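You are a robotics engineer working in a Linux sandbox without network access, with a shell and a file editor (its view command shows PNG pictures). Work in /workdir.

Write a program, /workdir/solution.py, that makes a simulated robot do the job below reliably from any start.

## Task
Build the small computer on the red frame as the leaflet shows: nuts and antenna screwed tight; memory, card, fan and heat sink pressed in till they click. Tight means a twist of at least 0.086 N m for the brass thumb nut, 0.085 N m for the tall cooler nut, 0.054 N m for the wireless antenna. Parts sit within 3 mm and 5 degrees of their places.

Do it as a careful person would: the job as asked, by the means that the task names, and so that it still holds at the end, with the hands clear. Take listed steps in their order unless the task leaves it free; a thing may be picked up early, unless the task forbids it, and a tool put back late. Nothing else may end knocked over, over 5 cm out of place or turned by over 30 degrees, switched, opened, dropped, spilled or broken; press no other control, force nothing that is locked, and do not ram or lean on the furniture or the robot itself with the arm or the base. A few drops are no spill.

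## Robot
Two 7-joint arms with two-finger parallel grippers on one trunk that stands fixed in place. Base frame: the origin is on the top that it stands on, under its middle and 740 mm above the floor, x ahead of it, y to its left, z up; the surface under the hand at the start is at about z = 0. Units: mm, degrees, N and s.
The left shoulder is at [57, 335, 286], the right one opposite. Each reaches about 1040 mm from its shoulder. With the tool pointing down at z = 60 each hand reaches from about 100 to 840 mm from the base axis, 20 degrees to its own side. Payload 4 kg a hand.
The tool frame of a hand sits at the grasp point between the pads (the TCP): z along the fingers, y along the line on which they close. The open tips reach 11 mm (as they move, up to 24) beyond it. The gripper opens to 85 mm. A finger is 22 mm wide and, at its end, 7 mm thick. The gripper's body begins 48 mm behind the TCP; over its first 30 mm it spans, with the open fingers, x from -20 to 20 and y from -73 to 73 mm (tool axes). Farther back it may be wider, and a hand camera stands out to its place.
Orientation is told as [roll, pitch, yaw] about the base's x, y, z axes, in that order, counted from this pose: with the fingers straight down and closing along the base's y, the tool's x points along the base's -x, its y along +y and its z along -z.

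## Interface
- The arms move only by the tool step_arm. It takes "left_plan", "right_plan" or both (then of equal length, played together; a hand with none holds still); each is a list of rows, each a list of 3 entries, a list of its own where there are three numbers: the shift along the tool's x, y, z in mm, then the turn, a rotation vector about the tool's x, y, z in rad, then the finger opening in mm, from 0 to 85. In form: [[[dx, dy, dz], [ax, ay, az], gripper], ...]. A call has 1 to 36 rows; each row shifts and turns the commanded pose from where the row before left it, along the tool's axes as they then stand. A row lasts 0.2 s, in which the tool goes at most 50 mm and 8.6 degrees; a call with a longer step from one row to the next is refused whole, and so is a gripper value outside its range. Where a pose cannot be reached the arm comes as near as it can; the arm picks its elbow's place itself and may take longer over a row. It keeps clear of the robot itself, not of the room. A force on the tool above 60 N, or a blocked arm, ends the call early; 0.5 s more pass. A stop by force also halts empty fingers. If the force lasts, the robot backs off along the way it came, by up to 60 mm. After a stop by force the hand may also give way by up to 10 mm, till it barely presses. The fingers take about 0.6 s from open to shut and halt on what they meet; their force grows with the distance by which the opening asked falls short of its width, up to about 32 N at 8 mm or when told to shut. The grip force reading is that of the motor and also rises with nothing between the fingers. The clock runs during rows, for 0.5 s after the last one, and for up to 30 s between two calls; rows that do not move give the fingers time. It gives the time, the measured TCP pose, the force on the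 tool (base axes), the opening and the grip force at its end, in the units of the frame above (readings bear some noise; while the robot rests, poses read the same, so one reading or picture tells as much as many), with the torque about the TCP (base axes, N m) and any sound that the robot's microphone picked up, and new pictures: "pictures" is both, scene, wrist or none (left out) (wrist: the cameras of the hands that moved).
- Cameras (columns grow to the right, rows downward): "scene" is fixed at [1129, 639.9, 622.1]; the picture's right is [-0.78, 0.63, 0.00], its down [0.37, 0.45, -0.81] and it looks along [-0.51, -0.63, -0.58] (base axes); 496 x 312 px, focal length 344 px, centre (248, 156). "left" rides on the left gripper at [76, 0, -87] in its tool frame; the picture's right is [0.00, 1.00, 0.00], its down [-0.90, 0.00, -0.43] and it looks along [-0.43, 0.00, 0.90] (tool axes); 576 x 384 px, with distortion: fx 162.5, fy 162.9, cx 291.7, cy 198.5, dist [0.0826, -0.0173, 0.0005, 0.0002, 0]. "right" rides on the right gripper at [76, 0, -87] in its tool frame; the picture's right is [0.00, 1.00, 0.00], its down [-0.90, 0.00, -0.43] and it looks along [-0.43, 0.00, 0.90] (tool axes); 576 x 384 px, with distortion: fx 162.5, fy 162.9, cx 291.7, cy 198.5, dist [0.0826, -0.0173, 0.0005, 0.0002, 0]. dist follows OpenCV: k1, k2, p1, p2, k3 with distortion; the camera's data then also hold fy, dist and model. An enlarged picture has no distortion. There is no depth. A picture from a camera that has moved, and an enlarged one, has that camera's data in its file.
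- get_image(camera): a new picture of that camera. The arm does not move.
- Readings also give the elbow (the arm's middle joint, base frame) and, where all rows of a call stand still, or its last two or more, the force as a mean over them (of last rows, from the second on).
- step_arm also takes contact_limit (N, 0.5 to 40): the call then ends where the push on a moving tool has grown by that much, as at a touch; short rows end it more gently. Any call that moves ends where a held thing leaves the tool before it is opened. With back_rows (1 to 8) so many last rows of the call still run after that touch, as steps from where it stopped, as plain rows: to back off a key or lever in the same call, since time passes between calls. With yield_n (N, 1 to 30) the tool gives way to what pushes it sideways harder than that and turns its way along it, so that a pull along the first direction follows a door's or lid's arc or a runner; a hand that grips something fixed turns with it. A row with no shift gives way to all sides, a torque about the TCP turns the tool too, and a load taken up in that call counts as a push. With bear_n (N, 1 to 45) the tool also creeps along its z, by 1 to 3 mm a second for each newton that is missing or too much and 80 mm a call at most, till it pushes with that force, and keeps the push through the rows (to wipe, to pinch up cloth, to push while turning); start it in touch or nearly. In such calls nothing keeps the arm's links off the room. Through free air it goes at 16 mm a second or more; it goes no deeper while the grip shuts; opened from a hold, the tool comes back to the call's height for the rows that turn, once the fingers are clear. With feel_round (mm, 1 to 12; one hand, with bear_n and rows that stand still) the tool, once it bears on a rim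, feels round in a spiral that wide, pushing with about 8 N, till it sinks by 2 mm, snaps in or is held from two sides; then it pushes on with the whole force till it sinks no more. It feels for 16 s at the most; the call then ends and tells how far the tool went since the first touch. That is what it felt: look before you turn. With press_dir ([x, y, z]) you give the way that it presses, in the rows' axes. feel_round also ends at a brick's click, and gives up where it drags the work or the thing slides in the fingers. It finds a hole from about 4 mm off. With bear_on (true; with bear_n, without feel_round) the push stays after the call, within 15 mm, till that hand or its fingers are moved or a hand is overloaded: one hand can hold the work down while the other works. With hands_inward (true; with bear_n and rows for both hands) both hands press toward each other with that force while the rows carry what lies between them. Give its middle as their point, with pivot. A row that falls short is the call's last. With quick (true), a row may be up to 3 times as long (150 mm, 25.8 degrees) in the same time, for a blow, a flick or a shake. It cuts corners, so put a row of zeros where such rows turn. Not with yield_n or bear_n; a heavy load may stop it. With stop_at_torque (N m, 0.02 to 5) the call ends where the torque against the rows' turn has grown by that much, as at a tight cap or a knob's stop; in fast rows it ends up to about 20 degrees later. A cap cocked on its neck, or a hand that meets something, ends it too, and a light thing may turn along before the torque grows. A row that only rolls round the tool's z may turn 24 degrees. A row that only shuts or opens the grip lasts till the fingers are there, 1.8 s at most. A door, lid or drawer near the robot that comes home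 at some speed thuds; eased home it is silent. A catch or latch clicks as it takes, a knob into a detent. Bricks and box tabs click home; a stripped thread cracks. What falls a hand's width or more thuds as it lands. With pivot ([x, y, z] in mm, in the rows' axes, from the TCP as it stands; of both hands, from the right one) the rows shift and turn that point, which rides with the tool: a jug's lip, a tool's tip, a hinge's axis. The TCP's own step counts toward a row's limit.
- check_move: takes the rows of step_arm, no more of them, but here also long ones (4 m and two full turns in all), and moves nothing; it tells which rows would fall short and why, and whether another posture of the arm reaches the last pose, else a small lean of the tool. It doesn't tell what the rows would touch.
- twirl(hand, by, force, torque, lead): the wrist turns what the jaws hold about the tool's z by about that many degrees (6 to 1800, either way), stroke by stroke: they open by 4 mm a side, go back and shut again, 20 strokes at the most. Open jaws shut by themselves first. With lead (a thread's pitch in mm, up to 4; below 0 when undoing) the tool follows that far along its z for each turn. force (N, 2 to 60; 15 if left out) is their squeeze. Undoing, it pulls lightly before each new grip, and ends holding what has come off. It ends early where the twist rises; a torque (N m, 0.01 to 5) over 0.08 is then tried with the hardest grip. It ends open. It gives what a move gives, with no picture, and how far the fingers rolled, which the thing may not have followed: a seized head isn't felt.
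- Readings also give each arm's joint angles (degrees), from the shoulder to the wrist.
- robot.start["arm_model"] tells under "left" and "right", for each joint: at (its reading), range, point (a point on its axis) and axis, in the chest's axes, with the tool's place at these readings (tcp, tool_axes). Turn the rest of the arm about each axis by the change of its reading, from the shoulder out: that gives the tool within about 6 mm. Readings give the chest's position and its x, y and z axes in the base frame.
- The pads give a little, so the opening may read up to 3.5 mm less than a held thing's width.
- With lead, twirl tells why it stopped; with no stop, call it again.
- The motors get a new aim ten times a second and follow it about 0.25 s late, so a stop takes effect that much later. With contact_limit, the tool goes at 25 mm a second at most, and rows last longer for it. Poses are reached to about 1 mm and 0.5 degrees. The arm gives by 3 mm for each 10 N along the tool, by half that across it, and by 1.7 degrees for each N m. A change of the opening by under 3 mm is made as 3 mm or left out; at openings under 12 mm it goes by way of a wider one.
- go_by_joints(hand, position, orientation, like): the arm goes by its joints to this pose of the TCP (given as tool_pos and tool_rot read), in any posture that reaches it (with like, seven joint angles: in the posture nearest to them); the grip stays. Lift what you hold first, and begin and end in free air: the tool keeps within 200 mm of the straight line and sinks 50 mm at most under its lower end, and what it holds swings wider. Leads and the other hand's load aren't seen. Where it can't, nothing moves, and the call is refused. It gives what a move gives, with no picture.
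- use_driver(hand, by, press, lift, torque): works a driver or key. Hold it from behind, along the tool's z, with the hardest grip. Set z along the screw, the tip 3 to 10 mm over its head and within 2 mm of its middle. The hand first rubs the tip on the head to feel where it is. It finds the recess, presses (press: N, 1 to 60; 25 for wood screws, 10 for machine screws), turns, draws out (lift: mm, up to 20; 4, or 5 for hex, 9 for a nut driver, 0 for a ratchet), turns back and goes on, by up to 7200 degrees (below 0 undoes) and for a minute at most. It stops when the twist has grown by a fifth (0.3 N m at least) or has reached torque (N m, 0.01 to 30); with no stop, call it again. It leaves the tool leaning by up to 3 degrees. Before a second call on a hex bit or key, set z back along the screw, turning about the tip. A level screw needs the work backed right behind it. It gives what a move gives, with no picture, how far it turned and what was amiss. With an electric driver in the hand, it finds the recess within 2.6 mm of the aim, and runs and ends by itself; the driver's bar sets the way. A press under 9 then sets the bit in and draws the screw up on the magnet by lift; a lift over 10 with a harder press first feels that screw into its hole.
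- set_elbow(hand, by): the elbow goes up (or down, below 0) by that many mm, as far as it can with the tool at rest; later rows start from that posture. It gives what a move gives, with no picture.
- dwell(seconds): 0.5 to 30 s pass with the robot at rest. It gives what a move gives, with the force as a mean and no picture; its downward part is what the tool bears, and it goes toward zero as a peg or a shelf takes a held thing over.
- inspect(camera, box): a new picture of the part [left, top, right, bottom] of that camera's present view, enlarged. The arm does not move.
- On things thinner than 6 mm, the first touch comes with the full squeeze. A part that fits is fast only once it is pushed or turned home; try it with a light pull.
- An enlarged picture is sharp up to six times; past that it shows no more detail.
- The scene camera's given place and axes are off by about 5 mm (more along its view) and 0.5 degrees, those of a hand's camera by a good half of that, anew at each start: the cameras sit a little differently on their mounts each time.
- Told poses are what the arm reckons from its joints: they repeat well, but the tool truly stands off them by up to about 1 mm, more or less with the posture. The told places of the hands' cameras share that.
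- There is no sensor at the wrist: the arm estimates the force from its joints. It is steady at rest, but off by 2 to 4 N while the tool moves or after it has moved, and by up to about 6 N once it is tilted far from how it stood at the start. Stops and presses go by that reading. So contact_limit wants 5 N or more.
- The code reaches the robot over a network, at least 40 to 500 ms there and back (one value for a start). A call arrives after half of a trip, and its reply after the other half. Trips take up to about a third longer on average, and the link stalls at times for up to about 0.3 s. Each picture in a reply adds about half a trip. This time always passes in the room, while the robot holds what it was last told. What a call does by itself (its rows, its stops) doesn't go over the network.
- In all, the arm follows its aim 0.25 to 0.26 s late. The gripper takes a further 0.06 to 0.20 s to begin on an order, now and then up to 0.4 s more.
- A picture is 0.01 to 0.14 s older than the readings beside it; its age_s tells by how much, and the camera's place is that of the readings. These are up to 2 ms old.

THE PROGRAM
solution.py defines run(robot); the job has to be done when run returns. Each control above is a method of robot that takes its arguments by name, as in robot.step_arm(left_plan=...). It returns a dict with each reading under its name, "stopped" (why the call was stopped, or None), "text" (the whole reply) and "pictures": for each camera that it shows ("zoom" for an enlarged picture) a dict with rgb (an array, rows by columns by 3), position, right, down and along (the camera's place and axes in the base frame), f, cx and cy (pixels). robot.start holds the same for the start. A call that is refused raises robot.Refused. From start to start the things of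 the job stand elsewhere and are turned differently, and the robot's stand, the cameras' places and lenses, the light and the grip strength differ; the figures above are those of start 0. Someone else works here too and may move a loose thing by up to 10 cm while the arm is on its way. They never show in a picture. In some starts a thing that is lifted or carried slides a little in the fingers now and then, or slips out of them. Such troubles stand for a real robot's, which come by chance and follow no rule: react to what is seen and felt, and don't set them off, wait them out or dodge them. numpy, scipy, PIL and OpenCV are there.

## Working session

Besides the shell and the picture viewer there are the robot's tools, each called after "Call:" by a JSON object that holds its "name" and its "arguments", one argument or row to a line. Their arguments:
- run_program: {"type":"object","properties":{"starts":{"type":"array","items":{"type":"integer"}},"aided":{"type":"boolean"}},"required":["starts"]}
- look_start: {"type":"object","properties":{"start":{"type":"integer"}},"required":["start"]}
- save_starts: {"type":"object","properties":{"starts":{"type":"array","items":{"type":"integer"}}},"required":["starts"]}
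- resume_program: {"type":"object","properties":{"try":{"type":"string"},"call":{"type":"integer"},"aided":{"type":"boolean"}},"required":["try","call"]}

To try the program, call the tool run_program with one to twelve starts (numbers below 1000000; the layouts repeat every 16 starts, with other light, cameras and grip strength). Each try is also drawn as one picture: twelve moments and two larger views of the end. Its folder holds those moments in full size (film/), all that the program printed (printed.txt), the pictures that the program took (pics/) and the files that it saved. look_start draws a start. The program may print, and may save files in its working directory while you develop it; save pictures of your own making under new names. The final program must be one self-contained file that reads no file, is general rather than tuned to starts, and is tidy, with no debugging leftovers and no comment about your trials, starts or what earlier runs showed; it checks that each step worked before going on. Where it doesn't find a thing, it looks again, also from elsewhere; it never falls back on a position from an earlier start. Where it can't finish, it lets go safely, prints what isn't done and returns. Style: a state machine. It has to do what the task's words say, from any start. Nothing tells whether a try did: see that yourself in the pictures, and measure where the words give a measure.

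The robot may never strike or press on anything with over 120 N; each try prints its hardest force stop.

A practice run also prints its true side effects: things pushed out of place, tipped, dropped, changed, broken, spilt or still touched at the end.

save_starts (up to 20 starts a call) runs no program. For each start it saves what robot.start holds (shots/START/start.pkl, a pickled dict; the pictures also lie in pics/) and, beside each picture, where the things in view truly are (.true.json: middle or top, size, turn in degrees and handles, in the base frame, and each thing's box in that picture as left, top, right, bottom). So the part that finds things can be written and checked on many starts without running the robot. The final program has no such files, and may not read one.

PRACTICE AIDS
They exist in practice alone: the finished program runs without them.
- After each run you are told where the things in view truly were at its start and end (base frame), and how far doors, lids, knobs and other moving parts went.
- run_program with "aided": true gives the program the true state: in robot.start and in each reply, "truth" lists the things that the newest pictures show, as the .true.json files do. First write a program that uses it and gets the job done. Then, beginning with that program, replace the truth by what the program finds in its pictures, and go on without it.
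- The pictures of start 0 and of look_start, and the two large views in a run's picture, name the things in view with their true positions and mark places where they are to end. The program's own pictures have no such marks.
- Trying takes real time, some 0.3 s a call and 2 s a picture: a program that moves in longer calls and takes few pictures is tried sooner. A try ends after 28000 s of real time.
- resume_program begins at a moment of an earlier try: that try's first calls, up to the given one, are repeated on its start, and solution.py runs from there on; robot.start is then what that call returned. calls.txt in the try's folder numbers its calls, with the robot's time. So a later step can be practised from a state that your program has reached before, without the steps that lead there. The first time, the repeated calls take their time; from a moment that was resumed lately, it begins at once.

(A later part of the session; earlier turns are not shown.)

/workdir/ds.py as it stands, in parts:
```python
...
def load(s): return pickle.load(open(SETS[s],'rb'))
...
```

```bash
cd /workdir; cat src/c_view.py src/d_tint.py
```

```text
# --------------------------------------------------------------------------
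# Pictures, and fitting shapes to them.
# --------------------------------------------------------------------------

class View:
    """One picture with its camera; for a hand's camera also the hand's pose and opening."""

    def __init__(self, picture, mount=np.eye(4), tool=None, opening=85.0):
        self.rgb = picture['rgb']
        self.height, self.width = self.rgb.shape[:2]
        self.focal = np.array([picture['f'], picture.get('fy', picture['f'])])
        self.centre = np.array([picture['cx'], picture['cy']]) - 0.5
        self.bend = np.asarray(picture.get('dist', np.zeros(5)), float)
        self.told = axes_pose(picture['position'], picture['down'], picture['along'])
        self.pose = self.told @ mount
        self.tool, self.opening = tool, opening
        self.smooth = cv2.GaussianBlur(self.rgb.astype(np.float32), (0, 0), 0.8)
        self.maps = {}

    @property
    def eye(self):
        return self.pose[:3, 3]

    def project(self, points, pose=None):
        pose = self.pose if pose is None else pose
        x, y, z = pose[:3, :3].T.astype(points.dtype) @ points.reshape(-1, 3).T - (pose[:3, 3] @ pose[:3, :3]).astype(points.dtype)[:, None]
        flat = np.array([x, y]) / np.maximum(z, 1)
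        if self.bend.any():
            square = np.minimum((flat ** 2).sum(0), 4)
            flat = flat * (1 + self.bend[0] * square + self.bend[1] * square ** 2)
        flat *= self.focal[:, None].astype(flat.dtype)
        flat += self.centre[:, None].astype(flat.dtype)
        return flat.T.reshape(*points.shape[:-1], 2)

    def on_level(self, pixels, z):
        """Where the lines of sight through these pixels meet the level z."""
        flat = bent = (np.asarray(pixels, float) - self.centre) / self.focal
        for _ in range(8 * self.bend.any()):
            square = np.minimum((flat ** 2).sum(-1, keepdims=True), 4.0)
            flat = bent / (1 + self.bend[0] * square + self.bend[1] * square ** 2)
        rays = np.concatenate([flat, np.ones_like(flat[..., :1])], -1) @ self.pose[:3, :3].T
        return self.eye + rays * (z - self.eye[2]) / np.minimum(rays[..., 2:], -1e-3)

    def scale(self, point):
        """Pixels per mm at a point."""
        return self.focal[0] / max((point - self.eye) @ self.pose[:3, 2], 20.0)

    def holds(self, pixels, border=3):
        u, v = pixels[..., 0], pixels[..., 1]
        return (u > border) & (v > border) & (u < self.width - 1 - border) & (v < self.height - 1 - border)

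    def frames(self, points, border=3):
        return self.holds(self.project(points), border)

    def sees(self, points, others=(), fingers=True):
        """Which points lie in the picture with neither the hand nor the other things in front."""
        clear = self.frames(points)
        if self.tool is not None and fingers:
            clear &= ~piercing(self.tool, hand_solids(self.opening), points, self.eye, -0.8)
        for shape, pose in others:
            clear &= ~piercing(pose, shape.solids, points, self.eye, -0.5)
        return clear

    def tint(self, name):
        """A map, from 0 to 1, of how well each pixel shows this colour."""
        if name not in self.maps:
            self.maps[name] = tint_map(cv2.split(cv2.cvtColor(self.smooth / 255, cv2.COLOR_RGB2HSV)), name)
        return self.maps[name]

    def soft_maps(self, tints, blur):
        """The maps of these colours, one under the other, and the map of the edges, all blurred by that many pixels."""
        blur = 0.7 * 1.5 ** max(round(np.log(blur / 0.7) / np.log(1.5)), 0)
        if 'edges' not in self.maps:
            self.maps['edges'] = edge_map(self.smooth)
        if (tints, blur) not in self.maps:
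            self.maps[tints, blur] = np.vstack([blurred(self.tint(name), 0.6 * blur) for name in tints])
        if blur not in self.maps:
            self.maps[blur] = blurred(self.maps['edges'], blur) * np.float32(2.5 * blur)
        return self.maps[tints, blur], self.maps[blur]


def blurred(image, sigma):
    if sigma < 2:
        return cv2.GaussianBlur(image, (0, 0), sigma)
    size = (2 * round(1.22 * sigma - 0.5) + 1,) * 2
    return cv2.blur(cv2.blur(image, size), size)


def sample(image, pixels):
    """Interpolated values of an image at pixels given in an array of any shape."""
    flat = pixels.reshape(-1, 2).astype(np.float32)
    rows = np.concatenate([flat, np.zeros((512 - len(flat) % 512, 2), np.float32)]).reshape(-1, 512, 2)
    values = cv2.remap(image, rows, None, cv2.INTER_LINEAR, borderMode=cv2.BORDER_REPLICATE)
    return values.reshape(-1, *image.shape[2:])[:len(flat)].reshape(*pixels.shape[:-1], *image.shape[2:])


def visible_edges(shape, pose, view, others=(), fingers=True):
    """The edge points in sight (in the shape's frame), their pixels and the edges' normals in the picture."""
    points, tangents = shape.edges(carry(inverse(pose), view.eye))
    placed = carry(pose, points)
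    keep = view.sees(placed, others, fingers)
    keep[keep] = ~piercing(pose, shape.solids, placed[keep], view.eye)
    pixels = view.project(placed[keep])
    along = unit(view.project(carry(pose, points[keep] + 0.1 * tangents[keep])) - pixels)
    return points[keep], pixels, along[:, ::-1] * (1, -1)


def edge_profiles(view, pixels, normals, reach):
    """The steps in colour along each normal, at every half pixel: their offsets, sizes and clearness."""
    offsets = np.arange(-np.ceil(reach) - 1.5, np.ceil(reach) + 1.6, 0.5)
    along = normals[:, ::-1] * (1, -1)
    spots = (pixels[:, None, None] + offsets[None, :, None, None] * normals[:, None, None]
             + np.array([-1.5, 0, 1.5])[None, None, :, None] * along[:, None, None])
    colours = sample(view.smooth, spots).mean(2)
    size = np.linalg.norm(colours[:, 2:] - colours[:, :-2], axis=2)
    return offsets[1:-1], size, np.tanh(size / (7 + 0.07 * colours[:, 1:-1].mean(2)))


def match_edges(view, pixels, normals, reach):
    """For each point, how far along its normal the likeliest edge lies, and how clear that edge is."""
    offsets, size, clear = edge_profiles(view, pixels, normals, reach)
    before, here, after = size[:, :-2], size[:, 1:-1], size[:, 2:]
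    peak = (here >= before) & (here > after)
    merit = peak * clear[:, 1:-1] * here ** 0.3 * np.exp(-(offsets[1:-1] / reach) ** 2)
    rows, best = np.arange(len(pixels)), merit.argmax(1)
    a, b, c = before[rows, best], here[rows, best], after[rows, best]
    fine = np.clip(0.25 * (a - c) / np.minimum(a - 2 * b + c, -1e-6), -0.5, 0.5)
    return offsets[1:-1][best] + fine, clear[:, 1:-1][rows, best] * peak[rows, best]


@dataclass
class Sighting:
    """A shape in a picture. place(x) gives the shape's pose and the camera's pose for the unknowns x."""
    shape: Shape
    view: View
    place: object
    others: tuple = ()
    fingers: bool = True


def adjust(sightings, sigma, reaches):
    """Moves the unknowns (prior: zero, give or take sigma) till the shapes' edges lie on the pictures' edges.

    Returns the unknowns and the share of the visible edges that found support.
    """
    sigma = np.asarray(sigma, float)
    x, support = np.zeros(len(sigma)), 0.0
    for reach in reaches:
        slopes, misses, weights, limits = [], [], [], []
        for item in sightings:
            pose, camera = item.place(x)
            seen_as = item.view.pose @ inverse(camera) @ pose
            points, pixels, normals = visible_edges(item.shape, seen_as, item.view, item.others, item.fingers)
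            if len(points) < 4:
                continue
            limit = max(1.5, reach * item.view.scale(carry(seen_as, points.mean(0))))
            miss, weight = match_edges(item.view, pixels, normals, limit)
            moved = [item.place(x + 0.01 * axis) for axis in np.eye(len(x))]
            slopes.append(np.column_stack([
                ((item.view.project(carry(p, points), c) - pixels) * normals).sum(1) / 0.01 for p, c in moved]))
            misses.append(miss)
            weights.append(weight ** 2)
            limits.append(np.full(len(miss), limit))
        if not misses:
            return x, 0.0
        slope, miss, weight, limit = (np.concatenate(v) for v in (slopes, misses, weights, limits))
        step = np.zeros(len(x))
        for _ in range(6):
            trust = 0.3 * weight / (1 + ((miss - slope @ step) / (0.4 * limit)) ** 2) ** 2
            step = np.linalg.solve(slope.T @ (slope * trust[:, None]) + np.diag(sigma ** -2),
                                   slope.T @ (trust * miss) - x / sigma ** 2)
        x = x + step
        support = np.mean((np.abs(miss - slope @ step) < 0.8 * limit) & (weight > 0.15))
    return x, support


def fit(shape, pose, views, sigma, others=(), reaches=(2.0, 1.4, 1.0, 0.7, 0.5, 0.4)):
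    """The pose near this one that suits the pictures best, and its share of supported edges."""
    sightings = [Sighting(shape, view, lambda x, view=view: (nudged(pose, x), view.pose), others) for view in views]
    x, support = adjust(sightings, sigma, reaches)
    return nudged(pose, x), support


# --------------------------------------------------------------------------
# Searching pictures for a shape, by its colours and its edges.
# --------------------------------------------------------------------------

# Each colour: its hue and the width round it, the ramp of its saturation and that of its brightness.
TINTS = {
    'red': (5, 9, (0.5, 0.62), (0.1, 0.2)),
    'mat': (202, 10, (0.2, 0.33), (0.15, 0.25)),
    'wood': (34, 6, (0.25, 0.38), (0.15, 0.25)),
    'green': (138, 32, (0.15, 0.35), (0.04, 0.1)),
    'brass': (44, 7, (0.62, 0.76), (0.15, 0.3)),
    'olive': (88, 46, (0.25, 0.4), (0.08, 0.15)),
    'orange': (22, 6, (0.5, 0.68), (0.35, 0.5)),
    'copper': (24, 22, (0.02, 0.15), (0.05, 0.15)),
    'purple': (270, 20, (0.25, 0.45), (0.08, 0.16)),
    'teal': (180, 12, (0.6, 0.8), (0.08, 0.15)),
    'blue': (222, 12, (0.58, 0.75), (0.04, 0.1)),
    'pale': (0, 180, (0.33, 0.2), (0.25, 0.4)),
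    'grille': (0, 180, (0.3, 0.15), (0.0, 0.05)),
    'black': (0, 180, (-1, 0), (0.38, 0.2)),
}


def ramp(values, start, end):
    return np.clip((values - start) / (end - start), 0, 1)


def tint_map(hsv, name):
    if name == 'ground':
        return np.maximum(tint_map(hsv, 'mat') * (1 - tint_map(hsv, 'blue')), tint_map(hsv, 'wood') * (1 - tint_map(hsv, 'brass')))
    hue, saturation, value = hsv
    middle, width, saturations, values = TINTS[name]
    tint = ramp(np.abs(wrapped(hue - middle)), width + 6, width) * ramp(saturation, *saturations) * ramp(value, *values)
    if name == 'brass':
        glare = ramp(np.abs(hue - 58), 12, 7) * ramp(value, 0.9, 0.97) * ramp(saturation, 0.06, 0.14)
        tint = np.maximum(tint, glare)
    if name == 'olive':
        tint = np.maximum(tint, tint_map(hsv, 'brass'))
    return tint.astype(np.float32)


def edge_map(rgb):
    """Thin edges as vectors: their length tells how clear an edge is, their angle is twice that of its normal."""
    across, down = (cv2.Sobel(rgb, cv2.CV_32F, *order) / 8 for order in ((1, 0), (0, 1)))
    doubled = np.dstack([(across ** 2 - down ** 2).sum(2), 2 * (across * down).sum(2)])
    size = np.linalg.norm(doubled, axis=2) ** 0.5
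    angle = np.arctan2(doubled[..., 1], doubled[..., 0]) / 2
    pixels, normals = np.dstack(np.indices(size.shape)[::-1]), np.dstack([np.cos(angle), np.sin(angle)])
    crest = (size >= sample(size, pixels + normals)) & (size >= sample(size, pixels - normals))
    clear = crest * np.tanh((size / (4 + 0.065 * rgb.mean(2))) ** 2)
    return (unit(doubled) * clear[..., None]).astype(np.float32)


SIGHTS = unit([(np.cos(2.4 * k) * np.sqrt(1 - z * z), np.sin(2.4 * k) * np.sqrt(1 - z * z), z)
               for k, z in enumerate(np.linspace(-1, 1, 260))])
SAMPLES = 48


def spread(chosen, weights=None):
    """The numbers of SAMPLES items, evenly drawn from the chosen ones (from all, if none is chosen)."""
    numbers = np.flatnonzero(chosen | ~chosen.any())
    total = np.cumsum(np.ones(len(numbers)) if weights is None else weights[numbers])
    return numbers[np.searchsorted(total, (np.arange(SAMPLES) + 0.5) / SAMPLES * total[-1])]


@lru_cache(None)
def aspect(shape, number):
    """What shows of a shape along one line of sight: spots and their colours, edge points and their
    directions, points of the outline and the ways out from them."""
    eye, here = shape.middle + (200 + shape.radius) * SIGHTS[number], np.eye(4)
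    colours = np.array([shape.palette.index(name) for name in shape.tints])
    order = np.argsort(colours, kind='stable')
    spots, colours = shape.spots[order], colours[order]
    shown = ~piercing(here, shape.solids, spots, eye)
    # A small patch of its own colour tells more than its size alone would say.
    painted = spread(shown, (np.bincount(colours, shown)[colours] + 1) ** -0.5)
    points, tangents = (values[::1 + len(shape.points) // 400] for values in shape.edges(eye))
    shown = ~piercing(here, shape.solids, points, eye)
    rims, ways = np.vstack([points, points]), unit(np.cross(np.vstack([tangents, -tangents]), SIGHTS[number]))
    outside = np.tile(shown, 2)
    for out in (1.5, 4):
        outside[outside] = ~piercing(here, shape.solids, eye + 3 * (rims + out * ways - eye)[outside], eye)
    edge, rim = spread(shown), spread(outside)
    return np.float32([spots[painted], points[edge], tangents[edge], rims[rim], ways[rim]]), colours[painted]


def nearness(view, others):
    """A map of how far from the camera the hand or one of the other things is, where one shows."""
    depth = np.full((view.height, view.width), 1e4, np.float32)
    boxes = [(pose, box) for shape, pose in others for box in shape.solids]
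    boxes += [(view.tool, box) for box in (hand_solids(view.opening)[2:] if view.tool is not None else ())]
    corners = [carry(pose, list(itertools.product(*box.T))) for pose, box in boxes]
    for points in sorted(corners, key=lambda points: -np.linalg.norm(points.mean(0) - view.eye)):
        if ((points - view.eye) @ view.pose[:3, 2]).min() > 5:
            cv2.fillConvexPoly(depth, cv2.convexHull(view.project(points).round().astype(np.int32)),
                               float(np.linalg.norm(points.mean(0) - view.eye)))
    return depth


class Likeness:
    """Scores many poses of a shape at once, from 0 to 1, by how well its colours and edges show in the views."""

    def __init__(self, shape, views, others=(), behind=1e3, ground='ground'):
        self.shape, self.views, self.ground = shape, views, ground
        self.depths = [nearness(view, others) for view in views]
        self.behind = behind

    def __call__(self, poses, blur, stride=1):
        if len(poses) > 4000:
            return np.concatenate([self(part, blur, stride) for part in np.array_split(poses, len(poses) // 3000 + 1)])
        shape, tints = self.shape, len(self.shape.palette)
        sums, counts = np.zeros((2, tints + 2, len(poses)))
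        middles = poses[:, :3, :3] @ shape.middle + poses[:, :3, 3]
        for view, depth in zip(self.views, self.depths):
            inside = np.flatnonzero(view.frames(middles, -0.4 * shape.radius * view.scale(middles.mean(0))))
            if not len(inside):
                continue
            axes, origins = np.float32(poses[inside, :3, :3].transpose(0, 2, 1)), np.float32(poses[inside, None, :3, 3])
            sights = np.einsum('nij,nj->ni', axes, view.eye - middles[inside])
            numbers, rows = np.unique((sights @ SIGHTS.T).argmax(1), return_inverse=True)
            places, colours = (np.array(column)[..., ::stride, :] if k == 0 else np.array(column)[rows, ::stride]
                               for k, column in enumerate(zip(*(aspect(shape, number) for number in numbers))))
            spots, points, tangents, rims, ways = places.swapaxes(0, 1)
            pixels = view.project(np.stack([spots, points, points + tangents, rims + (1.5 + blur) * ways])[:, rows] @ axes + origins)
            shown = view.holds(pixels) & (sample(depth, pixels) > np.linalg.norm(sights, axis=1)[:, None] + self.behind)
            tint_maps, edges = view.soft_maps(shape.palette + (self.ground,), blur * view.scale(middles[inside].mean(0)))
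            u, v = np.moveaxis(unit(pixels[2] - pixels[1]), -1, 0)
            found = sample(edges, pixels[1])
            pixels[0, ..., 1] += view.height * colours
            pixels[3, ..., 1] += view.height * tints
            painted = sample(tint_maps, pixels[0])
            terms = [(painted, shown[0] & (colours == k)) for k in range(tints)]
            terms += [(np.clip(found[..., 0] * (v * v - u * u) - found[..., 1] * 2 * u * v, 0, 1), shown[1]),
                      (sample(tint_maps, pixels[3]), shown[3])]
            for k, (values, valid) in enumerate(terms):
                sums[k, inside] += (values * valid).sum(1) * stride
                counts[k, inside] += valid.sum(1) * stride
        logs = np.log(0.08 + 0.92 * (sums + 0.3) / (counts + 1))
        colour = ((logs * counts)[:tints].sum(0) - 12) / (counts[:tints].sum(0) + 6)
        return np.exp(0.45 * colour + 0.3 * logs[-2] + 0.25 * logs[-1]) * (1 - 0.5 * np.exp(-counts[-2] / 20))


def jolted(poses, steps, middle):
    """Each pose turned about the thing's middle and shifted by its step."""
    out = poses.copy()
    out[:, :3, :3] = Rotation.from_rotvec(steps[:, 3:], degrees=True).as_matrix() @ poses[:, :3, :3]
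    out[:, :3, 3] += steps[:, :3] + (poses[:, :3, :3] - out[:, :3, :3]) @ middle
    return out


def climb(likeness, poses, sigma, blurs, cost=None, tries=80):
    """Improves each pose by trying ever smaller jolts; returns the poses and their scores, the best first."""
    chance, shape = np.random.default_rng(0), likeness.shape
    for blur in blurs:
        steps = chance.normal(size=(len(poses), tries, 6)) * sigma * blur / blurs[0]
        steps *= chance.uniform(0.2, 1, (len(poses), tries, 1)) * (chance.random(steps.shape) < 0.7)
        steps[:, 0] = 0
        trials = jolted(np.repeat(poses, tries, 0), steps.reshape(-1, 6), shape.middle)
        scores = (likeness(trials, blur) - (cost(trials) if cost else 0)).reshape(len(poses), tries)
        poses, scores = trials[scores.argmax(1) + tries * np.arange(len(poses))], scores.max(1)
    order = np.argsort(-scores)
    return poses[order], scores[order]


def distinct(poses, scores, shape, distance, places=6, each=4):
    """The best poses that are unlike each other: a few at each of a few places."""
    order = np.argsort(-scores)
    middles, axes, kept = (poses[:, :3, :3] @ shape.middle + poses[:, :3, 3])[order], poses[order, :3, :3], []
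    free = np.ones(len(order), bool)
    while free.any() and len(kept) < places * each:
        first = free.argmax()
        kept.append(first)
        away = np.linalg.norm(middles - middles[first], axis=1)
        free &= (away > distance) | ((axes * axes[first]).sum((1, 2)) < 1 + 2 * np.cos(np.radians(25)))
        if (away[kept] < 2 * distance).sum() >= each:
            free &= away > 2 * distance
    return poses[order[kept]]


def sweep_views(likeness, stances, region, levels, turns):
    """Likely poses of a thing that rests in one of these stances, on one of these levels, anywhere in the region."""
    shape = likeness.shape
    pitch = float(np.clip(np.sqrt(shape.radius * np.ptp(shape.bounds, axis=0).min()) / 4.5, 2.5, 10))
    grid = np.stack(np.meshgrid(*(np.arange(low, high + pitch, pitch) for low, high in region), [0.0]), -1).reshape(-1, 3)
    poses = []
    for stance, level in itertools.product(stances, levels):
        rested = shift(-carry(stance, shape.middle) * (1, 1, 0)) @ stance
        heights = carry(rested, shape.corners)[:, 2]
        rested, tops = raised(rested, level - heights.min()), grid + (level + np.ptp(heights)) * Z
        shows, seen = np.zeros(len(grid)), np.zeros(len(grid))
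        for view, depth in zip(likeness.views, likeness.depths):
            pixels = view.project(tops)
            clear = view.holds(pixels) & (sample(depth, pixels) > np.linalg.norm(tops - view.eye, axis=1) + likeness.behind)
            maps = view.soft_maps(shape.palette + ('ground',), pitch * view.scale(tops.mean(0)))[0].reshape(-1, *depth.shape)
            shows += clear * sample(np.minimum(maps[:-1].sum(0), 1 - maps[-1]), pixels)
            seen += clear
        spots = grid[shows > 0.3 * np.maximum(seen, 1)]
        whole = 360 / turns if abs(stance[2, 2]) > 0.9 else 360
        for yaw in np.arange(0, whole, min(np.degrees(1.4 * pitch / shape.radius), 20)):
            batch = np.tile(turn(Z, yaw) @ rested, (len(spots), 1, 1))
            batch[:, :3, 3] += spots
            poses.append(batch)
    poses = np.concatenate(poses)
    if not len(poses):
        return poses, np.zeros(0)
    poses = poses[np.argsort(-likeness(poses, 0.6 * pitch, stride=4))[:3000]]
    poses = distinct(poses, likeness(poses, 0.5 * pitch), shape, 2 * pitch)

    def afloat(trials):
        lowest = (trials[:, 2, :3] @ shape.corners.T).min(1) + trials[:, 2, 3]
        return 0.02 * (np.maximum(min(levels) - 4 - lowest, 0) + np.maximum(lowest - max(levels) - 4, 0))

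    spin = np.degrees(pitch / shape.radius)
    blurs = np.geomspace(0.5 * pitch, 0.7, 7)
    return climb(likeness, poses, np.array([pitch, pitch, pitch, 1.5 * spin, 1.5 * spin, spin]) * 0.7, blurs, afloat)
```

```bash
cd /workdir; cat src/e_arm.py src/f_setup.py; cat t_close.py; cat ds.py
```

```text
# --------------------------------------------------------------------------
# The arms.
# --------------------------------------------------------------------------

class Trouble(Exception):
    """A step didn't work out."""


class Arm:
    """One arm with its gripper and its camera."""

    WRIST = 309.5      # from the TCP back to the wrist's middle
    REACH = 728.0      # from the shoulder to the wrist, with the elbow still a little bent

    def __init__(self, robot, name):
        self.robot, self.name = robot, name
        self.side = 1 if name == 'left' else -1
        start = robot.start
        self.shoulder = np.add(start['chest position'], start['arm_model'][name]['point'][1])
        self.note(start)
        self.aim, self.samples = self.pose, 1
        self.asked = 85.0
        self.lens = View(start['pictures'][name])
        self.told_mount = inverse(self.pose) @ self.lens.told
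        self.mount_error = np.eye(4)

    # -- readings

    def note(self, reply):
        position, angles = reply[self.name + '_tool_pos'], reply[self.name + '_tool_rot']
        self.pose = shift(position)
        self.pose[:3, :3] = Rotation.from_euler('xyz', angles, degrees=True).as_matrix() @ DOWNWARD[:3, :3]
        self.opening = reply[self.name + '_grip_width']
        self.force = np.array(reply[self.name + '_force'])
        self.torque = np.array(reply[self.name + '_ft_torque'])
        self.joints = np.array(reply[self.name + '_joint angles'])
        self.said = reply['text']

    def resync(self):
        self.aim, self.samples = self.pose, 1

    # -- reach

    def wrist(self, pose):
        return pose[:3, 3] - self.WRIST * pose[:3, 2]

    def stretch(self, pose):
        return np.linalg.norm(self.wrist(pose) - self.shoulder)

    def swivel(self, pose):
        """How far the hand is rolled from where its camera faces the shoulder; the last joint allows 0 to 360."""
        outward = self.wrist(pose) - self.shoulder
        upright = axes_pose((0, 0, 0), np.cross(Z, outward), pose[:3, 2])
        return (-self.side * heading(upright[:3, :3].T @ pose[:3, 0])) % 360

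    def can_reach(self, pose, limit=REACH):
        return self.stretch(pose) <= limit and 14 <= self.swivel(pose) <= 335

    def drawn_in(self, pose, limit=REACH - 4):
        """The pose, moved level toward the shoulder as far as is needed to reach it."""
        outward = self.wrist(pose) - self.shoulder
        excess = np.linalg.norm(outward[:2]) - np.sqrt(max(limit ** 2 - outward[2] ** 2, 1.0))
        return shift(-max(excess, 0) * unit(outward * (1, 1, 0))) @ pose

    def facing(self, position, swivel):
        """The pose with the fingers straight down and the hand rolled to this swivel."""
        return shift(position) @ turn(Z, heading(np.subtract(position, self.shoulder)) + self.side * swivel) @ DOWNWARD

    # -- moves

    def rows(self, poses, step, spin=8.0):
        rows, here = [], self.aim
        for goal in poses:
            distance, angle = apart(here, goal)
            count = max(1, int(np.ceil(max(distance / step, angle / spin))))
            stride = gap(here, goal) / count
            for _ in range(count):
                axes = here[:3, :3].T
                rows.append([(axes @ stride[:3]).tolist(), np.radians(axes @ stride[3:]).tolist(), self.asked])
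                here = nudged(here, stride)
        return rows

    def play(self, rows, **options):
        """Runs rows; returns why they were cut short, or None."""
        for first in range(0, len(rows), 36):
            reply = self.robot.step_arm(**{self.name + '_plan': rows[first:first + 36]}, **options)
            self.note(reply)
            if reply['stopped']:
                return reply['stopped']
        return None

    def rest_rows(self, count):
        return [[[0, 0, 0], [0, 0, 0], self.asked]] * count

    def move(self, *poses, step=40.0, rest=0, opening=None, **options):
        """Goes through the poses in straight lines; returns why it was cut short, or None."""
        if opening is not None:
            self.asked = float(np.clip(opening, 0, 85))
        stopped = self.play(self.rows(poses, step) + self.rest_rows(rest), **options)
        distance, angle = apart(self.pose, poses[-1])
        if stopped or distance > 4 or angle > 2:
            self.resync()
        else:
            # The rows count from the commanded pose, which the readings show only to within the joints' play.
            self.samples = min(self.samples + 1, 3)
            self.aim = nudged(poses[-1], gap(poses[-1], self.pose) / self.samples)
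        return stopped

    def go(self, *poses, **options):
        """A move through free air, which has to arrive."""
        stopped = self.move(*poses, **options)
        if not stopped and apart(self.pose, poses[-1])[0] > 3:
            stopped = self.move(poses[-1], step=15)
        distance, angle = apart(self.pose, poses[-1])
        if stopped or distance > 6 or angle > 3:
            raise Trouble(f'the {self.name} arm did not arrive ({stopped or "out of reach"})')

    def sweep(self, start, end):
        """Poses from start to end, along which the hand rolls the way that its last joint allows."""
        now = self.swivel(start)
        now -= 360 * round((now - (180 - self.joints[6])) / 360)
        roll = self.swivel(end) - now
        poses = []
        for share in np.linspace(0, 1, 2 + int(max(abs(roll) / 30, apart(start, end)[0] / 120)))[1:-1]:
            position = start[:3, 3] + share * (end[:3, 3] - start[:3, 3])
            axis = unit(start[:3, 2] + share * (end[:3, 2] - start[:3, 2]))
            upright = axes_pose(position, np.cross(Z, position - self.WRIST * axis - self.shoulder), axis)
            poses.append(self.drawn_in(upright @ turn(Z, -self.side * (now + share * roll))))
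        return poses + [end]

    # -- pictures

    def view_of(self, picture):
        view = View(picture, self.mount_error, opening=self.opening)
        view.tool = view.told @ inverse(self.told_mount)
        return view

    def camera(self, pose):
        return pose @ self.told_mount @ self.mount_error

    def look(self, box):
        return self.view_of(self.robot.inspect(camera=self.name, box=[round(v) for v in box])['pictures']['zoom'])

    def look_at(self, points, margin=10.0):
        """An enlarged picture that takes in these points."""
        camera = self.camera(self.pose)
        pixels = self.lens.project(np.atleast_2d(points), camera)
        size = np.array([self.lens.width, self.lens.height])
        spare = margin * self.lens.focal[0] / np.linalg.norm(np.mean(np.atleast_2d(points), 0) - camera[:3, 3])
        low, high = np.clip(pixels.min(0) - spare, 0, size), np.clip(pixels.max(0) + spare, 0, size)
        half = size * np.clip(((high - low) / size).max(), 1 / 6, 0.8) / 2
        middle = np.clip((low + high) / 2, half, size - half)
        return self.look([*(middle - half), *(middle + half)])


# --------------------------------------------------------------------------
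# Finding the frame, and where the hands' cameras truly sit.
# --------------------------------------------------------------------------

def blobs(view, tint, level, smallest):
    """Middles (on that level) and areas in mm2 of the patches of one colour, the largest first."""
    count, _, stats, middles = cv2.connectedComponentsWithStats((view.tint(tint) > 0.5).astype(np.uint8))
    points = view.on_level(middles[1:], level)
    found = [(point, pixels / view.scale(point) ** 2) for point, pixels in zip(points, stats[1:, cv2.CC_STAT_AREA])]
    return sorted((item for item in found if item[1] >= smallest), key=lambda item: -item[1])


def spot_frame(views):
    """The frame's rough pose from wide pictures, or None."""
    best, best_score = None, 0.45
    for view in views:
        for point, _ in blobs(view, 'red', PLATE_TOP, 12000)[:2]:
            poses = [shift(*point[:2], 0) @ turn(Z, yaw) @ shift(*-FRAME.middle[:2], 0) for yaw in range(0, 360, 10)]
            pose, score = search(FRAME, poses, views, 60, 12)
            if score > best_score:
                best, best_score = pose, score
    return best


def calibrate(arm, frame, views, pad_views):
    """Fits the camera's mounting to the frame, seen from several sides, and to the finger pads."""
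    whole = [frame @ shift(FRAME.middle) @ turn(Z, yaw) @ shift(-FRAME.middle)
             for yaw in (-8, -4, 0, 4, 8, 172, 176, 180, 184, 188)]
    frame = search(FRAME, whole, views[:1], 20, 4, heights=range(-20, 21, 5))[0]
    frame = fit(FRAME, frame, views[:1], (9, 9, 9, 0.5, 0.5, 3), reaches=(6, 5, 4, 3, 2, 1.5))[0]
    closer = frame[2, 3] / -views[0].told[2, 2]
    frame = shift(closer * views[0].told[:3, 2]) @ frame
    frame = shift(*frame[:2, 3], 0) @ turn(Z, heading(frame[:3, 0]))
    error, support = shift(0, 0, closer), 0.0
    for with_pads, height, reaches in ((False, 0.1, (7, 6, 5, 4, 3, 2, 1.5, 1)), (True, 1.0, (1.5, 1.2, 1, 0.7, 0.5, 0.4))):
        sightings = [Sighting(FRAME, view, lambda x, view=view: (nudged(frame, x[6:]), view.told @ nudged(error, x)))
                     for view in views]
        sightings += [Sighting(pads_shape(view.opening), view, lambda x, view=view: (view.tool, view.told @ nudged(error, x)),
                               fingers=False) for view in pad_views if with_pads]
        x, support = adjust(sightings, (3, 3, 3, 0.4, 0.4, 0.4, 5, 5, height, 0.1, 0.1, 1), reaches)
        error, frame = nudged(error, x), nudged(frame, x[6:])
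    return error, frame, support


def run(robot):
    import pickle,glob,json
    arms={n:Arm(robot,n) for n in('left','right')}
    pics=robot.start['pictures']
    views=[View(pics['scene'])]+[a.view_of(pics[n]) for n,a in arms.items()]
    frame=spot_frame(views); out={'truth':{}, 'frame':frame,'close':[],'log':[]}
    mid=carry(frame,FRAME.middle)
    def keep(v): v.smooth=None; v.maps={}; return dict(v.__dict__)
    def tr(r):
        for t in r['truth'] if isinstance(r.get('truth'),list) else r.get('truth',{}).get('things',[]): out['truth'][(t['name'],tuple(t['centre']))]=t
    def go(a,g,**k):
        a.go(*a.sweep(a.aim,g),**k); out['log'].append((a.name,a.pose,a.joints))
    tr(robot.start)
    for n,a in arms.items():
        g=a.facing([450,a.side*400,320],90)
        like=[-a.side*heading(g[:3,3]-a.shoulder),10,0,90,0,80,90]
        try:
            r=robot.go_by_joints(hand=n,position=g[:3,3].tolist(),orientation=Rotation.from_matrix(g[:3,:3]@DOWNWARD[:3,:3]).as_euler('xyz',degrees=True).tolist(),like=like)
            a.note(r); a.resync(); print(n,r['time'],a.joints,apart(a.pose,g))
        except robot.Refused as e: print('refused',e)
    for n,a in arms.items():
        out[n]=o={'cal':[],'sv':[]}
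        way=unit((mid-a.shoulder)*(1,1,0)); dist=np.linalg.norm((mid-a.shoulder)[:2]); across=np.cross(Z,way)*a.side
        base=mid-way*max(dist-640,0)
        for sw,z,off,back in ((90,210,30,0),(180,170,0,40),(260,140,-10,10),(40,150,-50,50)):
            go(a,a.drawn_in(a.facing([*(base+across*off-way*back)[:2],z],sw),715),rest=3)
            o['cal'].append(keep(a.look_at(carry(frame,FRAME.corners))))
        o['pads']=keep(a.look_at(carry(a.pose,pads_shape(a.opening).points),5))
        o['grips']=[]
        for w in (50,16,0,85):
            a.move(a.aim,opening=w,rest=4)
            o['grips'].append(keep(a.look_at(carry(a.pose,pads_shape(a.opening).points),5)))
        for y in (70,240,410):
            p=carry(frame,[-50,50+a.side*y,230]); 
            go(a,a.drawn_in(shift(p)@turn(Z,90*a.side)@DOWNWARD@shift(-55,0,0),715))
            r=robot.inspect(camera=n,box=[125,0,455,220]); tr(r)
            o['sv'].append(keep(a.view_of(r['pictures']['zoom'])))
        o['told_mount']=a.told_mount
        sw=[70,190]
        for t in sorted([t for t in out['truth'].values() if (t['centre'][1]>mid[1])==(a.side>0) and 'plug' not in t['name'] and t['centre'][1]>-470],key=lambda t:-abs(t['centre'][1])):
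            c=np.array(t['centre']); rad=np.linalg.norm(t['size'])/2
            for s in sw:
                p=np.array([max(c[0],frame[0,3]-190),c[1],140+(rad>60)*25])
                go(a,a.drawn_in(a.facing(p,s),715),rest=2)
                out['close'].append((n,t,keep(a.look_at(c+rad*.8*np.vstack([np.eye(3),-np.eye(3)]),6))))
            sw=sw[::-1]
        go(a,a.facing([450,a.side*400,320],90))
    pickle.dump(out,open('C.pkl','wb'))
import glob,pickle,json,time,sys
for f in sorted(glob.glob('/workdir/src/*.py')): exec(compile(open(f).read(),f,'exec'))
from PIL import Image
np.set_printoptions(precision=2,suppress=True,linewidth=170)
def revive(d,mount=None):
    v=View.__new__(View); v.__dict__.update(d); v.smooth=cv2.GaussianBlur(v.rgb.astype(np.float32),(0,0),0.8); v.maps={}
    if mount is not None: v.pose=v.told@mount
    return v
SETS={int(f.split('start')[1].split('/')[0]):f for f in sorted(glob.glob('/workdir/runs/*/C.pkl'))}
def load(s): return pickle.load(open(SETS[s],'rb'))
def truth(s):
    out={}
    for f in glob.glob(f'/workdir/shots/{s%16}/pics/*.true.json'):
        for t in json.load(open(f))['things']: out[(t['name'],tuple(t['centre']))]=t
    out.update(load(s)['truth']); return list(out.values())
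def overlay(view,items,sc=2,fingers=True,col=(255,0,255)):
    im=cv2.resize(view.rgb,None,fx=sc,fy=sc,interpolation=cv2.INTER_CUBIC)
    for sh,T in items:
        _,px,_=visible_edges(sh,T,view,(),fingers)
        for u,v in (px+.5)*sc-.5: cv2.circle(im,(int(u*16),int(v*16)),12,col,-1,cv2.LINE_AA,4)
    return im
def sheet(ims,cols,out='/workdir/v/a.png'):
    h=max(i.shape[0] for i in ims);w=max(i.shape[1] for i in ims);W=np.zeros((h*((len(ims)+cols-1)//cols),w*cols,3),np.uint8)
    for k,i in enumerate(ims): W[h*(k//cols):h*(k//cols)+i.shape[0],w*(k%cols):w*(k%cols)+i.shape[1]]=i
    Image.fromarray(W).save(out)
def G(T): return gap(np.eye(4),T)
def joint_measure(build,par,free,groups,sigT,reaches=(1.5,1.2,1,.8,.6,.5,.4,.4),fingers=True,sigp=1.5,quiet=False):
    """groups: list of (T,[views]) or (T,[views],others); shared shape parameters"""
    par=dict(par); Ts=[g[0] for g in groups]; n=len(free); N=n+6*len(groups)
    sig=np.array([sigp]*n+list(sigT)*len(groups),float); acc=np.zeros(N)
    for reach in reaches:
        sh=build(par); alt=[build({**par,k:par[k]+1e-3}) for k in free]; J=[];M=[];W=[];L=[]
        for gi,g in enumerate(groups):
            T=Ts[gi]
            for v in g[1]:
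                eye=carry(inverse(T),v.eye); P,Tn=sh.edges(eye); pl=carry(T,P)
                keep=v.sees(pl,g[2] if len(g)>2 else (),fingers)&~piercing(T,sh.solids,pl,v.eye)
                if keep.sum()<4: continue
                px=v.project(pl[keep]); al=unit(v.project(carry(T,P[keep]+.1*Tn[keep]))-px); nn=al[:,::-1]*(1,-1)
                lim=max(1.5,reach*v.scale(pl[keep].mean(0))); m,w=match_edges(v,px,nn,lim)
                j=np.zeros((keep.sum(),N))
                for a in range(6): j[:,n+6*gi+a]=((v.project(carry(nudged(T,np.eye(6)[a]*1e-3),P[keep]))-px)*nn).sum(1)/1e-3
                for a,s in enumerate(alt):
                    Q=s.edges(eye)[0]
                    if len(Q)==len(P): j[:,a]=((v.project(carry(T,Q[keep]))-px)*nn).sum(1)/1e-3
                J.append(j);M.append(m);W.append(w**2);L.append(np.full(len(m),lim))
        J,M,W,L=map(np.concatenate,(J,M,W,L)); st=np.zeros(N); pr=acc.copy(); pr[:n]=0
        for _ in range(6):
            tr=.3*W/(1+((M-J@st)/(.4*L))**2)**2
            st=np.linalg.solve(J.T@(J*tr[:,None])+np.diag(sig**-2),J.T@(tr*M)-pr/sig**2)
        acc+=st
        for k,d in zip(free,st): par[k]+=d
        Ts=[nudged(T,st[n+6*i:n+6*i+6]) for i,T in enumerate(Ts)]
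    if not quiet: print('support %.2f'%np.mean((abs(M)<.8*L)&(W>.15)),{k:round(float(par[k]),2) for k in free})
    return par,Ts
```

```bash
cd /workdir; cat t4.py; cat m8.py | head -30; ls runs; ls runs/008_start4 runs/008_start4/* | head -40
```

```text
from m8 import *
UP=np.eye(4); SH['leaf']=leaflet_shape(); SH['holder']=holder_shape(30.5,114,7.3)
K={'leaf':([turn(Y,60)],(0,),1,1),'mother':([UP],(26,),1,1),'power':([UP],(3,),2,1),'card':([UP,turn(Y,90),turn(Y,-90)],(3,),1,1),'drive':([UP,turn(Y,90)],(3,),2,2),'memory':([UP,turn(X,90),turn(X,-90)],(3,),1,2),
'cooler block':([UP],(3,),2,1),'fan':([UP],(3,),4,1),'processor':([UP],(3,16),1,1),'holder':([UP],(6,),2,1),'antenna':([UP,turn(X,90)],(3,),360,1),'tall':([UP,turn(X,90)],(3,),360,2),'sink':([UP],(3,),4,1),'thumb':([UP,turn(X,90)],(0,6),360,2)}
for s in [int(a) for a in sys.argv[1:]] or sorted(SETS):
    C=load(s); vs=[revive(d,CAL[s,n][0]) for n in('left','right') for d in C[n]['sv']]; f=CAL[s,'left'][1]; tr=truth(s)
    tr+=[dict(name='leaf',centre=f[:3,3]+(-339,-25,128)),dict(name='holder',centre=f[:3,3]+(-155,-10,9.6))]
    known=[(FRAME,f)]; region=((f[0,3]-262,f[0,3]+175),(f[1,3]-400,f[1,3]+520)); line=[]; t0=time.time()
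    for k,(st,lv,turns,cnt) in K.items():
        sh=SH[k]; t1=time.time()
        if k=='leaf':
            L=Likeness(sh,vs+[revive(d,CAL[s,n][0]) for n in('left','right') for d in C[n]['cal']],known)
            P=np.array([shift(f[0,3]+x,f[1,3]+y,0)@turn(Z,a)@turn(Y,60) for x in range(-400,-170,15) for y in range(-300,300,15) for a in range(-20,21,5)])
            P,sc=climb(L,distinct(P,L(P,10,2),sh,30,2,2),np.array([10,10,.1,.1,3,3]),np.geomspace(10,2,6))
        else: P,sc=sweep_views(Likeness(sh,vs,known),st,region,lv,turns)
        got=[]
        for T,c in zip(P,sc):
            m=carry(T,sh.middle)
            if all(np.linalg.norm(m-g[0])>max(sh.radius*.5,14) for g in got): got.append((m,c,T))
        txt=''
        for i,(m,c,T) in enumerate(got[:cnt+1]):
            d=min(np.linalg.norm(m-t['centre']) for t in tr if k in t['name'])
            if i<cnt:
                known.append((sh,T)); txt+=' %.2f/%.0f%s'%(c,d,'!!%s'%(m-f[:3,3]).round() if d>8 else '')
                if k=='drive': known.append((holder_shape(15,77,14),T))
                if k=='memory': known.append((holder_shape(143,13,12),T))
            else: txt+=' (%.2f)'%c
        line.append(k[:4]+txt)
    print(s,'%.0fs'%(time.time()-t0),'|'.join(line),flush=True)
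from m5 import *
SH={'thumb':thumb_nut_shape(),'tall':tall_nut_shape(),'antenna':antenna_shape(),'processor':processor_shape(),'sink':heat_sink_shape(),'cooler block':cooler_shape(),'fan':fan_shape(),'memory':memory_shape(),'card':card_shape(),'drive':drive_shape(),'power':supply_shape(),'mother':BOARD}
if __name__=='__main__':
  st={}
  for s in SETS:
    C=load(s); vs=[revive(d,CAL[s,n][0]) for n in('left','right') for d in C[n]['sv']+[c[2] for c in C.get('close',[]) if c[0]==n]]
    for v in vs: v.hsv=cv2.cvtColor(v.smooth/255,cv2.COLOR_RGB2HSV)
    items=[]
    for t in truth(s):
        for k,sh in SH.items():
            if k in t['name'] and t['tilt']<2: items.append((k,sh,shift(*t['centre'][:2],t['foot_top_z'][0])@turn(Z,t['yaw']-90)))
    items.append(('frame',FRAME,CAL[s,'left'][1]))
    w=Shape(); w.paint('wood',(-230,-190),(200,450),(0,0),10); items.append(('wood',w,CAL[s,'left'][1]))
    for k,sh,T in items:
        for v in vs:
            P=carry(T,sh.spots); keep=v.sees(P,[(a,b) for _,a,b in items if b is not T and len(a.solids)])&~piercing(T,sh.solids,P,v.eye)
            px=np.round(v.project(P[keep])).astype(int)
            for tn,p,q in zip(np.array(sh.tints)[keep],px,sh.spots[keep]): st.setdefault((k+('_side' if k=='thumb' and q[2]<15.9 else ''),tn),[]).append(v.hsv[p[1],p[0]])
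  for k,a in sorted(st.items(),key=lambda i:i[0][1]):
    a=np.array(a); m=np.degrees(np.angle(np.exp(1j*np.radians(a[:,0])).mean())); a[:,0]=m+wrapped(a[:,0]-m)
    print(k[1],k[0],len(a),'H',np.percentile(a[:,0],[5,20,50,80,95]).round(),'S',np.percentile(a[:,1],[5,20,50,80,95]),'V',np.percentile(a[:,2],[5,20,50,80,95]))
002_start0
003_start0
004_start0
005_start0
006_start0
007_start0
008_start4
009_start0
009_start12
010_start1
010_start10
010_start11
010_start13
010_start14
010_start15
010_start2
010_start3
010_start4
010_start5
010_start6
010_start8
011_start15
011_start16
011_start4
011_start5
runs/008_start4/D.pkl
runs/008_start4/calls.txt
runs/008_start4/film.png
runs/008_start4/printed.txt
runs/008_start4/solution.py

runs/008_start4:
D.pkl
calls.txt
film
film.png
pics
printed.txt
solution.py

runs/008_start4/film:
00_0s.png
01_11s.png
02_23s.png
03_30s.png
04_42s.png
05_54s.png
06_66s.png
07_78s.png
08_91s.png
09_98s.png
10_110s.png
11_117s.png

runs/008_start4/pics:
000_left.json
000_left.png
000_right.json
000_right.png
000_scene.json
000_scene.png
005_zoom.json
005_zoom.png
007_zoom.json
007_zoom.png
```

View /workdir/start0/pics/000_scene.png

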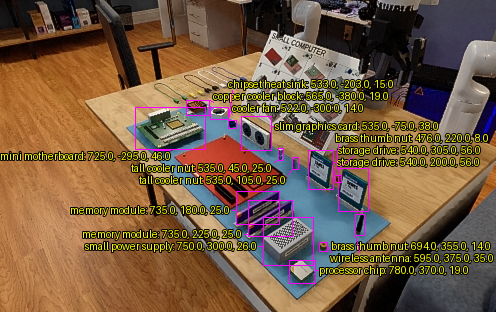

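```bash
cd /workdir; python3 - <<'E'
import json,glob
for s in (0,3):
  out={}
  for f in glob.glob(f'shots/{s}/pics/*.true.json'):
    d=json.load(open(f))
    print([k for k in d])
    for t in d['things']: out[(t['name'],tuple(t['centre']))]=t
  for k,t in list(out.items())[:(30 if s==0 else 0)]: print({a:b for a,b in t.items() if a!='box'})
E
cat runs/008_start4/calls.txt | head -8; python3 -c "
import pickle
d=pickle.load(open('/workdir/shots/0/start.pkl','rb')); print(d.keys()); print(d['text'][:1500]); print(d['arm_model']['right'])"
```

```text
['time_s', 'things']
['time_s', 'things']
['time_s', 'things']
{'name': 'small power supply', 'centre': [750.0, 300.0, 26.0], 'size': [54.0, 100.0, 40.0], 'yaw': 90.0, 'tilt': 0, 'foot_top_z': [6.0, 46.0]}
{'name': 'mini motherboard', 'centre': [725.0, -295.0, 46.0], 'size': [170.0, 170.0, 39.0], 'yaw': 90.0, 'tilt': 0, 'foot_top_z': [26.0, 65.0]}
{'name': 'processor chip', 'centre': [780.0, 370.0, 19.0], 'size': [40.0, 40.0, 6.0], 'yaw': 90.0, 'tilt': 0, 'foot_top_z': [16.0, 22.0]}
{'name': 'copper cooler block', 'centre': [565.0, -380.0, 19.0], 'size': [54.0, 94.0, 26.0], 'yaw': 90.0, 'tilt': 0, 'foot_top_z': [6.0, 32.0]}
{'name': 'storage drive', 'centre': [540.0, 200.0, 56.0], 'size': [70.0, 7.0, 100.0], 'yaw': 90.0, 'tilt': 0, 'foot_top_z': [6.0, 106.0]}
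{'name': 'storage drive', 'centre': [540.0, 305.0, 56.0], 'size': [70.0, 7.0, 100.0], 'yaw': 90.0, 'tilt': 0, 'foot_top_z': [6.0, 106.0]}
{'name': 'brass thumb nut', 'centre': [476.0, 220.0, 8.0], 'size': [15.0, 15.0, 16.0], 'yaw': 112.0, 'tilt': 0, 'foot_top_z': [0.0, 16.0]}
{'name': 'brass thumb nut', 'centre': [694.0, 355.0, 14.0], 'size': [15.0, 15.0, 16.0], 'yaw': 140.0, 'tilt': 0, 'foot_top_z': [6.0, 22.0]}
{'name': 'tall cooler nut', 'centre': [535.0, 45.0, 25.0], 'size': [14.0, 14.0, 37.0], 'yaw': 90.0, 'tilt': 0, 'foot_top_z': [6.0, 43.0]}
{'name': 'tall cooler nut', 'centre': [535.0, 105.0, 25.0], 'size': [14.0, 14.0, 37.0], 'yaw': 90.0, 'tilt': 0, 'foot_top_z': [6.0, 43.0]}
{'name': 'memory module', 'centre': [735.0, 180.0, 25.0], 'size': [7.0, 133.0, 38.0], 'yaw': 90.0, 'tilt': 0, 'foot_top_z': [6.0, 44.0]}
{'name': 'memory module', 'centre': [735.0, 225.0, 25.0], 'size': [7.0, 133.0, 38.0], 'yaw': 90.0, 'tilt': 0, 'foot_top_z': [6.0, 44.0]}
{'name': 'cooler fan', 'centre': [522.0, -300.0, 14.0], 'size': [50.0, 50.0, 15.0], 'yaw': 119.0, 'tilt': 0, 'foot_top_z': [6.0, 21.0]}
{'name': 'chipset heat sink', 'centre': [533.0, -203.0, 15.0], 'size': [22.0, 22.0, 17.0], 'yaw': 71.0, 'tilt': 0, 'foot_top_z': [6.0, 23.0]}
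{'name': 'slim graphics card', 'centre': [535.0, -75.0, 38.0], 'size': [136.0, 16.0, 64.0], 'yaw': 90.0, 'tilt': 0, 'foot_top_z': [6.0, 70.0]}
{'name': 'wireless antenna', 'centre': [595.0, 375.0, 35.0], 'size': [12.0, 12.0, 58.0], 'yaw': 90.0, 'tilt': 0, 'foot_top_z': [6.0, 64.0]}
['time_s', 'things']
['time_s', 'things']
['time_s', 'things']
1 3.1 s step_arm
2 6.2 s step_arm
3 8.2 s step_arm
4 8.5 s inspect
5 10.7 s step_arm
6 11.0 s inspect
7 11.3 s inspect
8 11.8 s inspect
dict_keys(['stopped', 'text', 'time', 'left_tool_pos', 'left_tool_rot', 'left_force', 'left_ft_torque', 'left_grip_width', 'left_finger_force', 'left_joint angles', 'left_elbow', 'right_tool_pos', 'right_tool_rot', 'right_force', 'right_ft_torque', 'right_grip_width', 'right_finger_force', 'right_joint angles', 'right_elbow', 'chest position', 'chest axes', 'pictures', 'arm_model'])
time: 0.0
left_tool_pos: [469.9, 273.1, 329.5]
left_tool_rot: [0.0, -0.1, 0.0]
left_force: [0.0, 0.0, 0.0]
left_ft_torque: [0.0, 0.0, 0.0]
left_grip_width: 85.3
left_finger_force: 0.1
left_joint angles: [-32.0, 24.0, -59.9, 84.3, 20.8, 83.5, 152.0]
left_elbow: [196.9, 425.8, 672.2]
right_tool_pos: [444.2, -118.5, 336.0]
right_tool_rot: [0.1, 0.1, -0.2]
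right_force: [0.0, 0.0, 0.0]
right_ft_torque: [0.0, 0.0, 0.0]
right_grip_width: 85.3
right_finger_force: 0.0
right_joint angles: [8.4, 20.3, -29.7, 79.1, 9.9, 83.3, 142.1]
right_elbow: [202.1, -315.0, 682.0]
chest position: [0.2, 0.2, 285.6]
chest axes: [[1.0, 0.0, 0.0], [0.0, 1.0, 0.0], [0.0, 0.0, 1.0]]
{'at': [8.4, 20.27, -29.73, 79.13, 9.85, 83.26, 142.09], 'range': [[-175.0, 175.0], [-126.0, 126.0], [-175.0, 175.0], [2.0, 145.0], [-175.0, 175.0], [-117.0, 117.0], [-175.0, 175.0]], 'point': [[60.0, -330.0, -128.3], [60.8, -335.3, 0.0], [133.8, -331.0, 197.4], [202.2, -315.3, 395.8], [362.0, -183.5, 372.2], [445.1, -118.9, 359.7], [444.6, -118.6, 192.2]], 'axis': [[0.0, 0.0, 1.0], [-0.1461, 0.9893, 0.0], [-0.3427, -0.0506, -0.9381], [-0.587, 0.7911, 0.1718], [-0.7849, -0.6082, 0.1185], [-0.6123, 0.7906, 0.0019], [0.002, -0.0009, 1.0]], 'slides': [False, False, False, False, False, False, False], 'tcp': [444.3, -118.5, 50.2], 'tool_axes': [[-1.0, 0.0026, 0.002], [0.0026, 1.0, 0.0009], [-0.002, 0.0009, -1.0]]}
```

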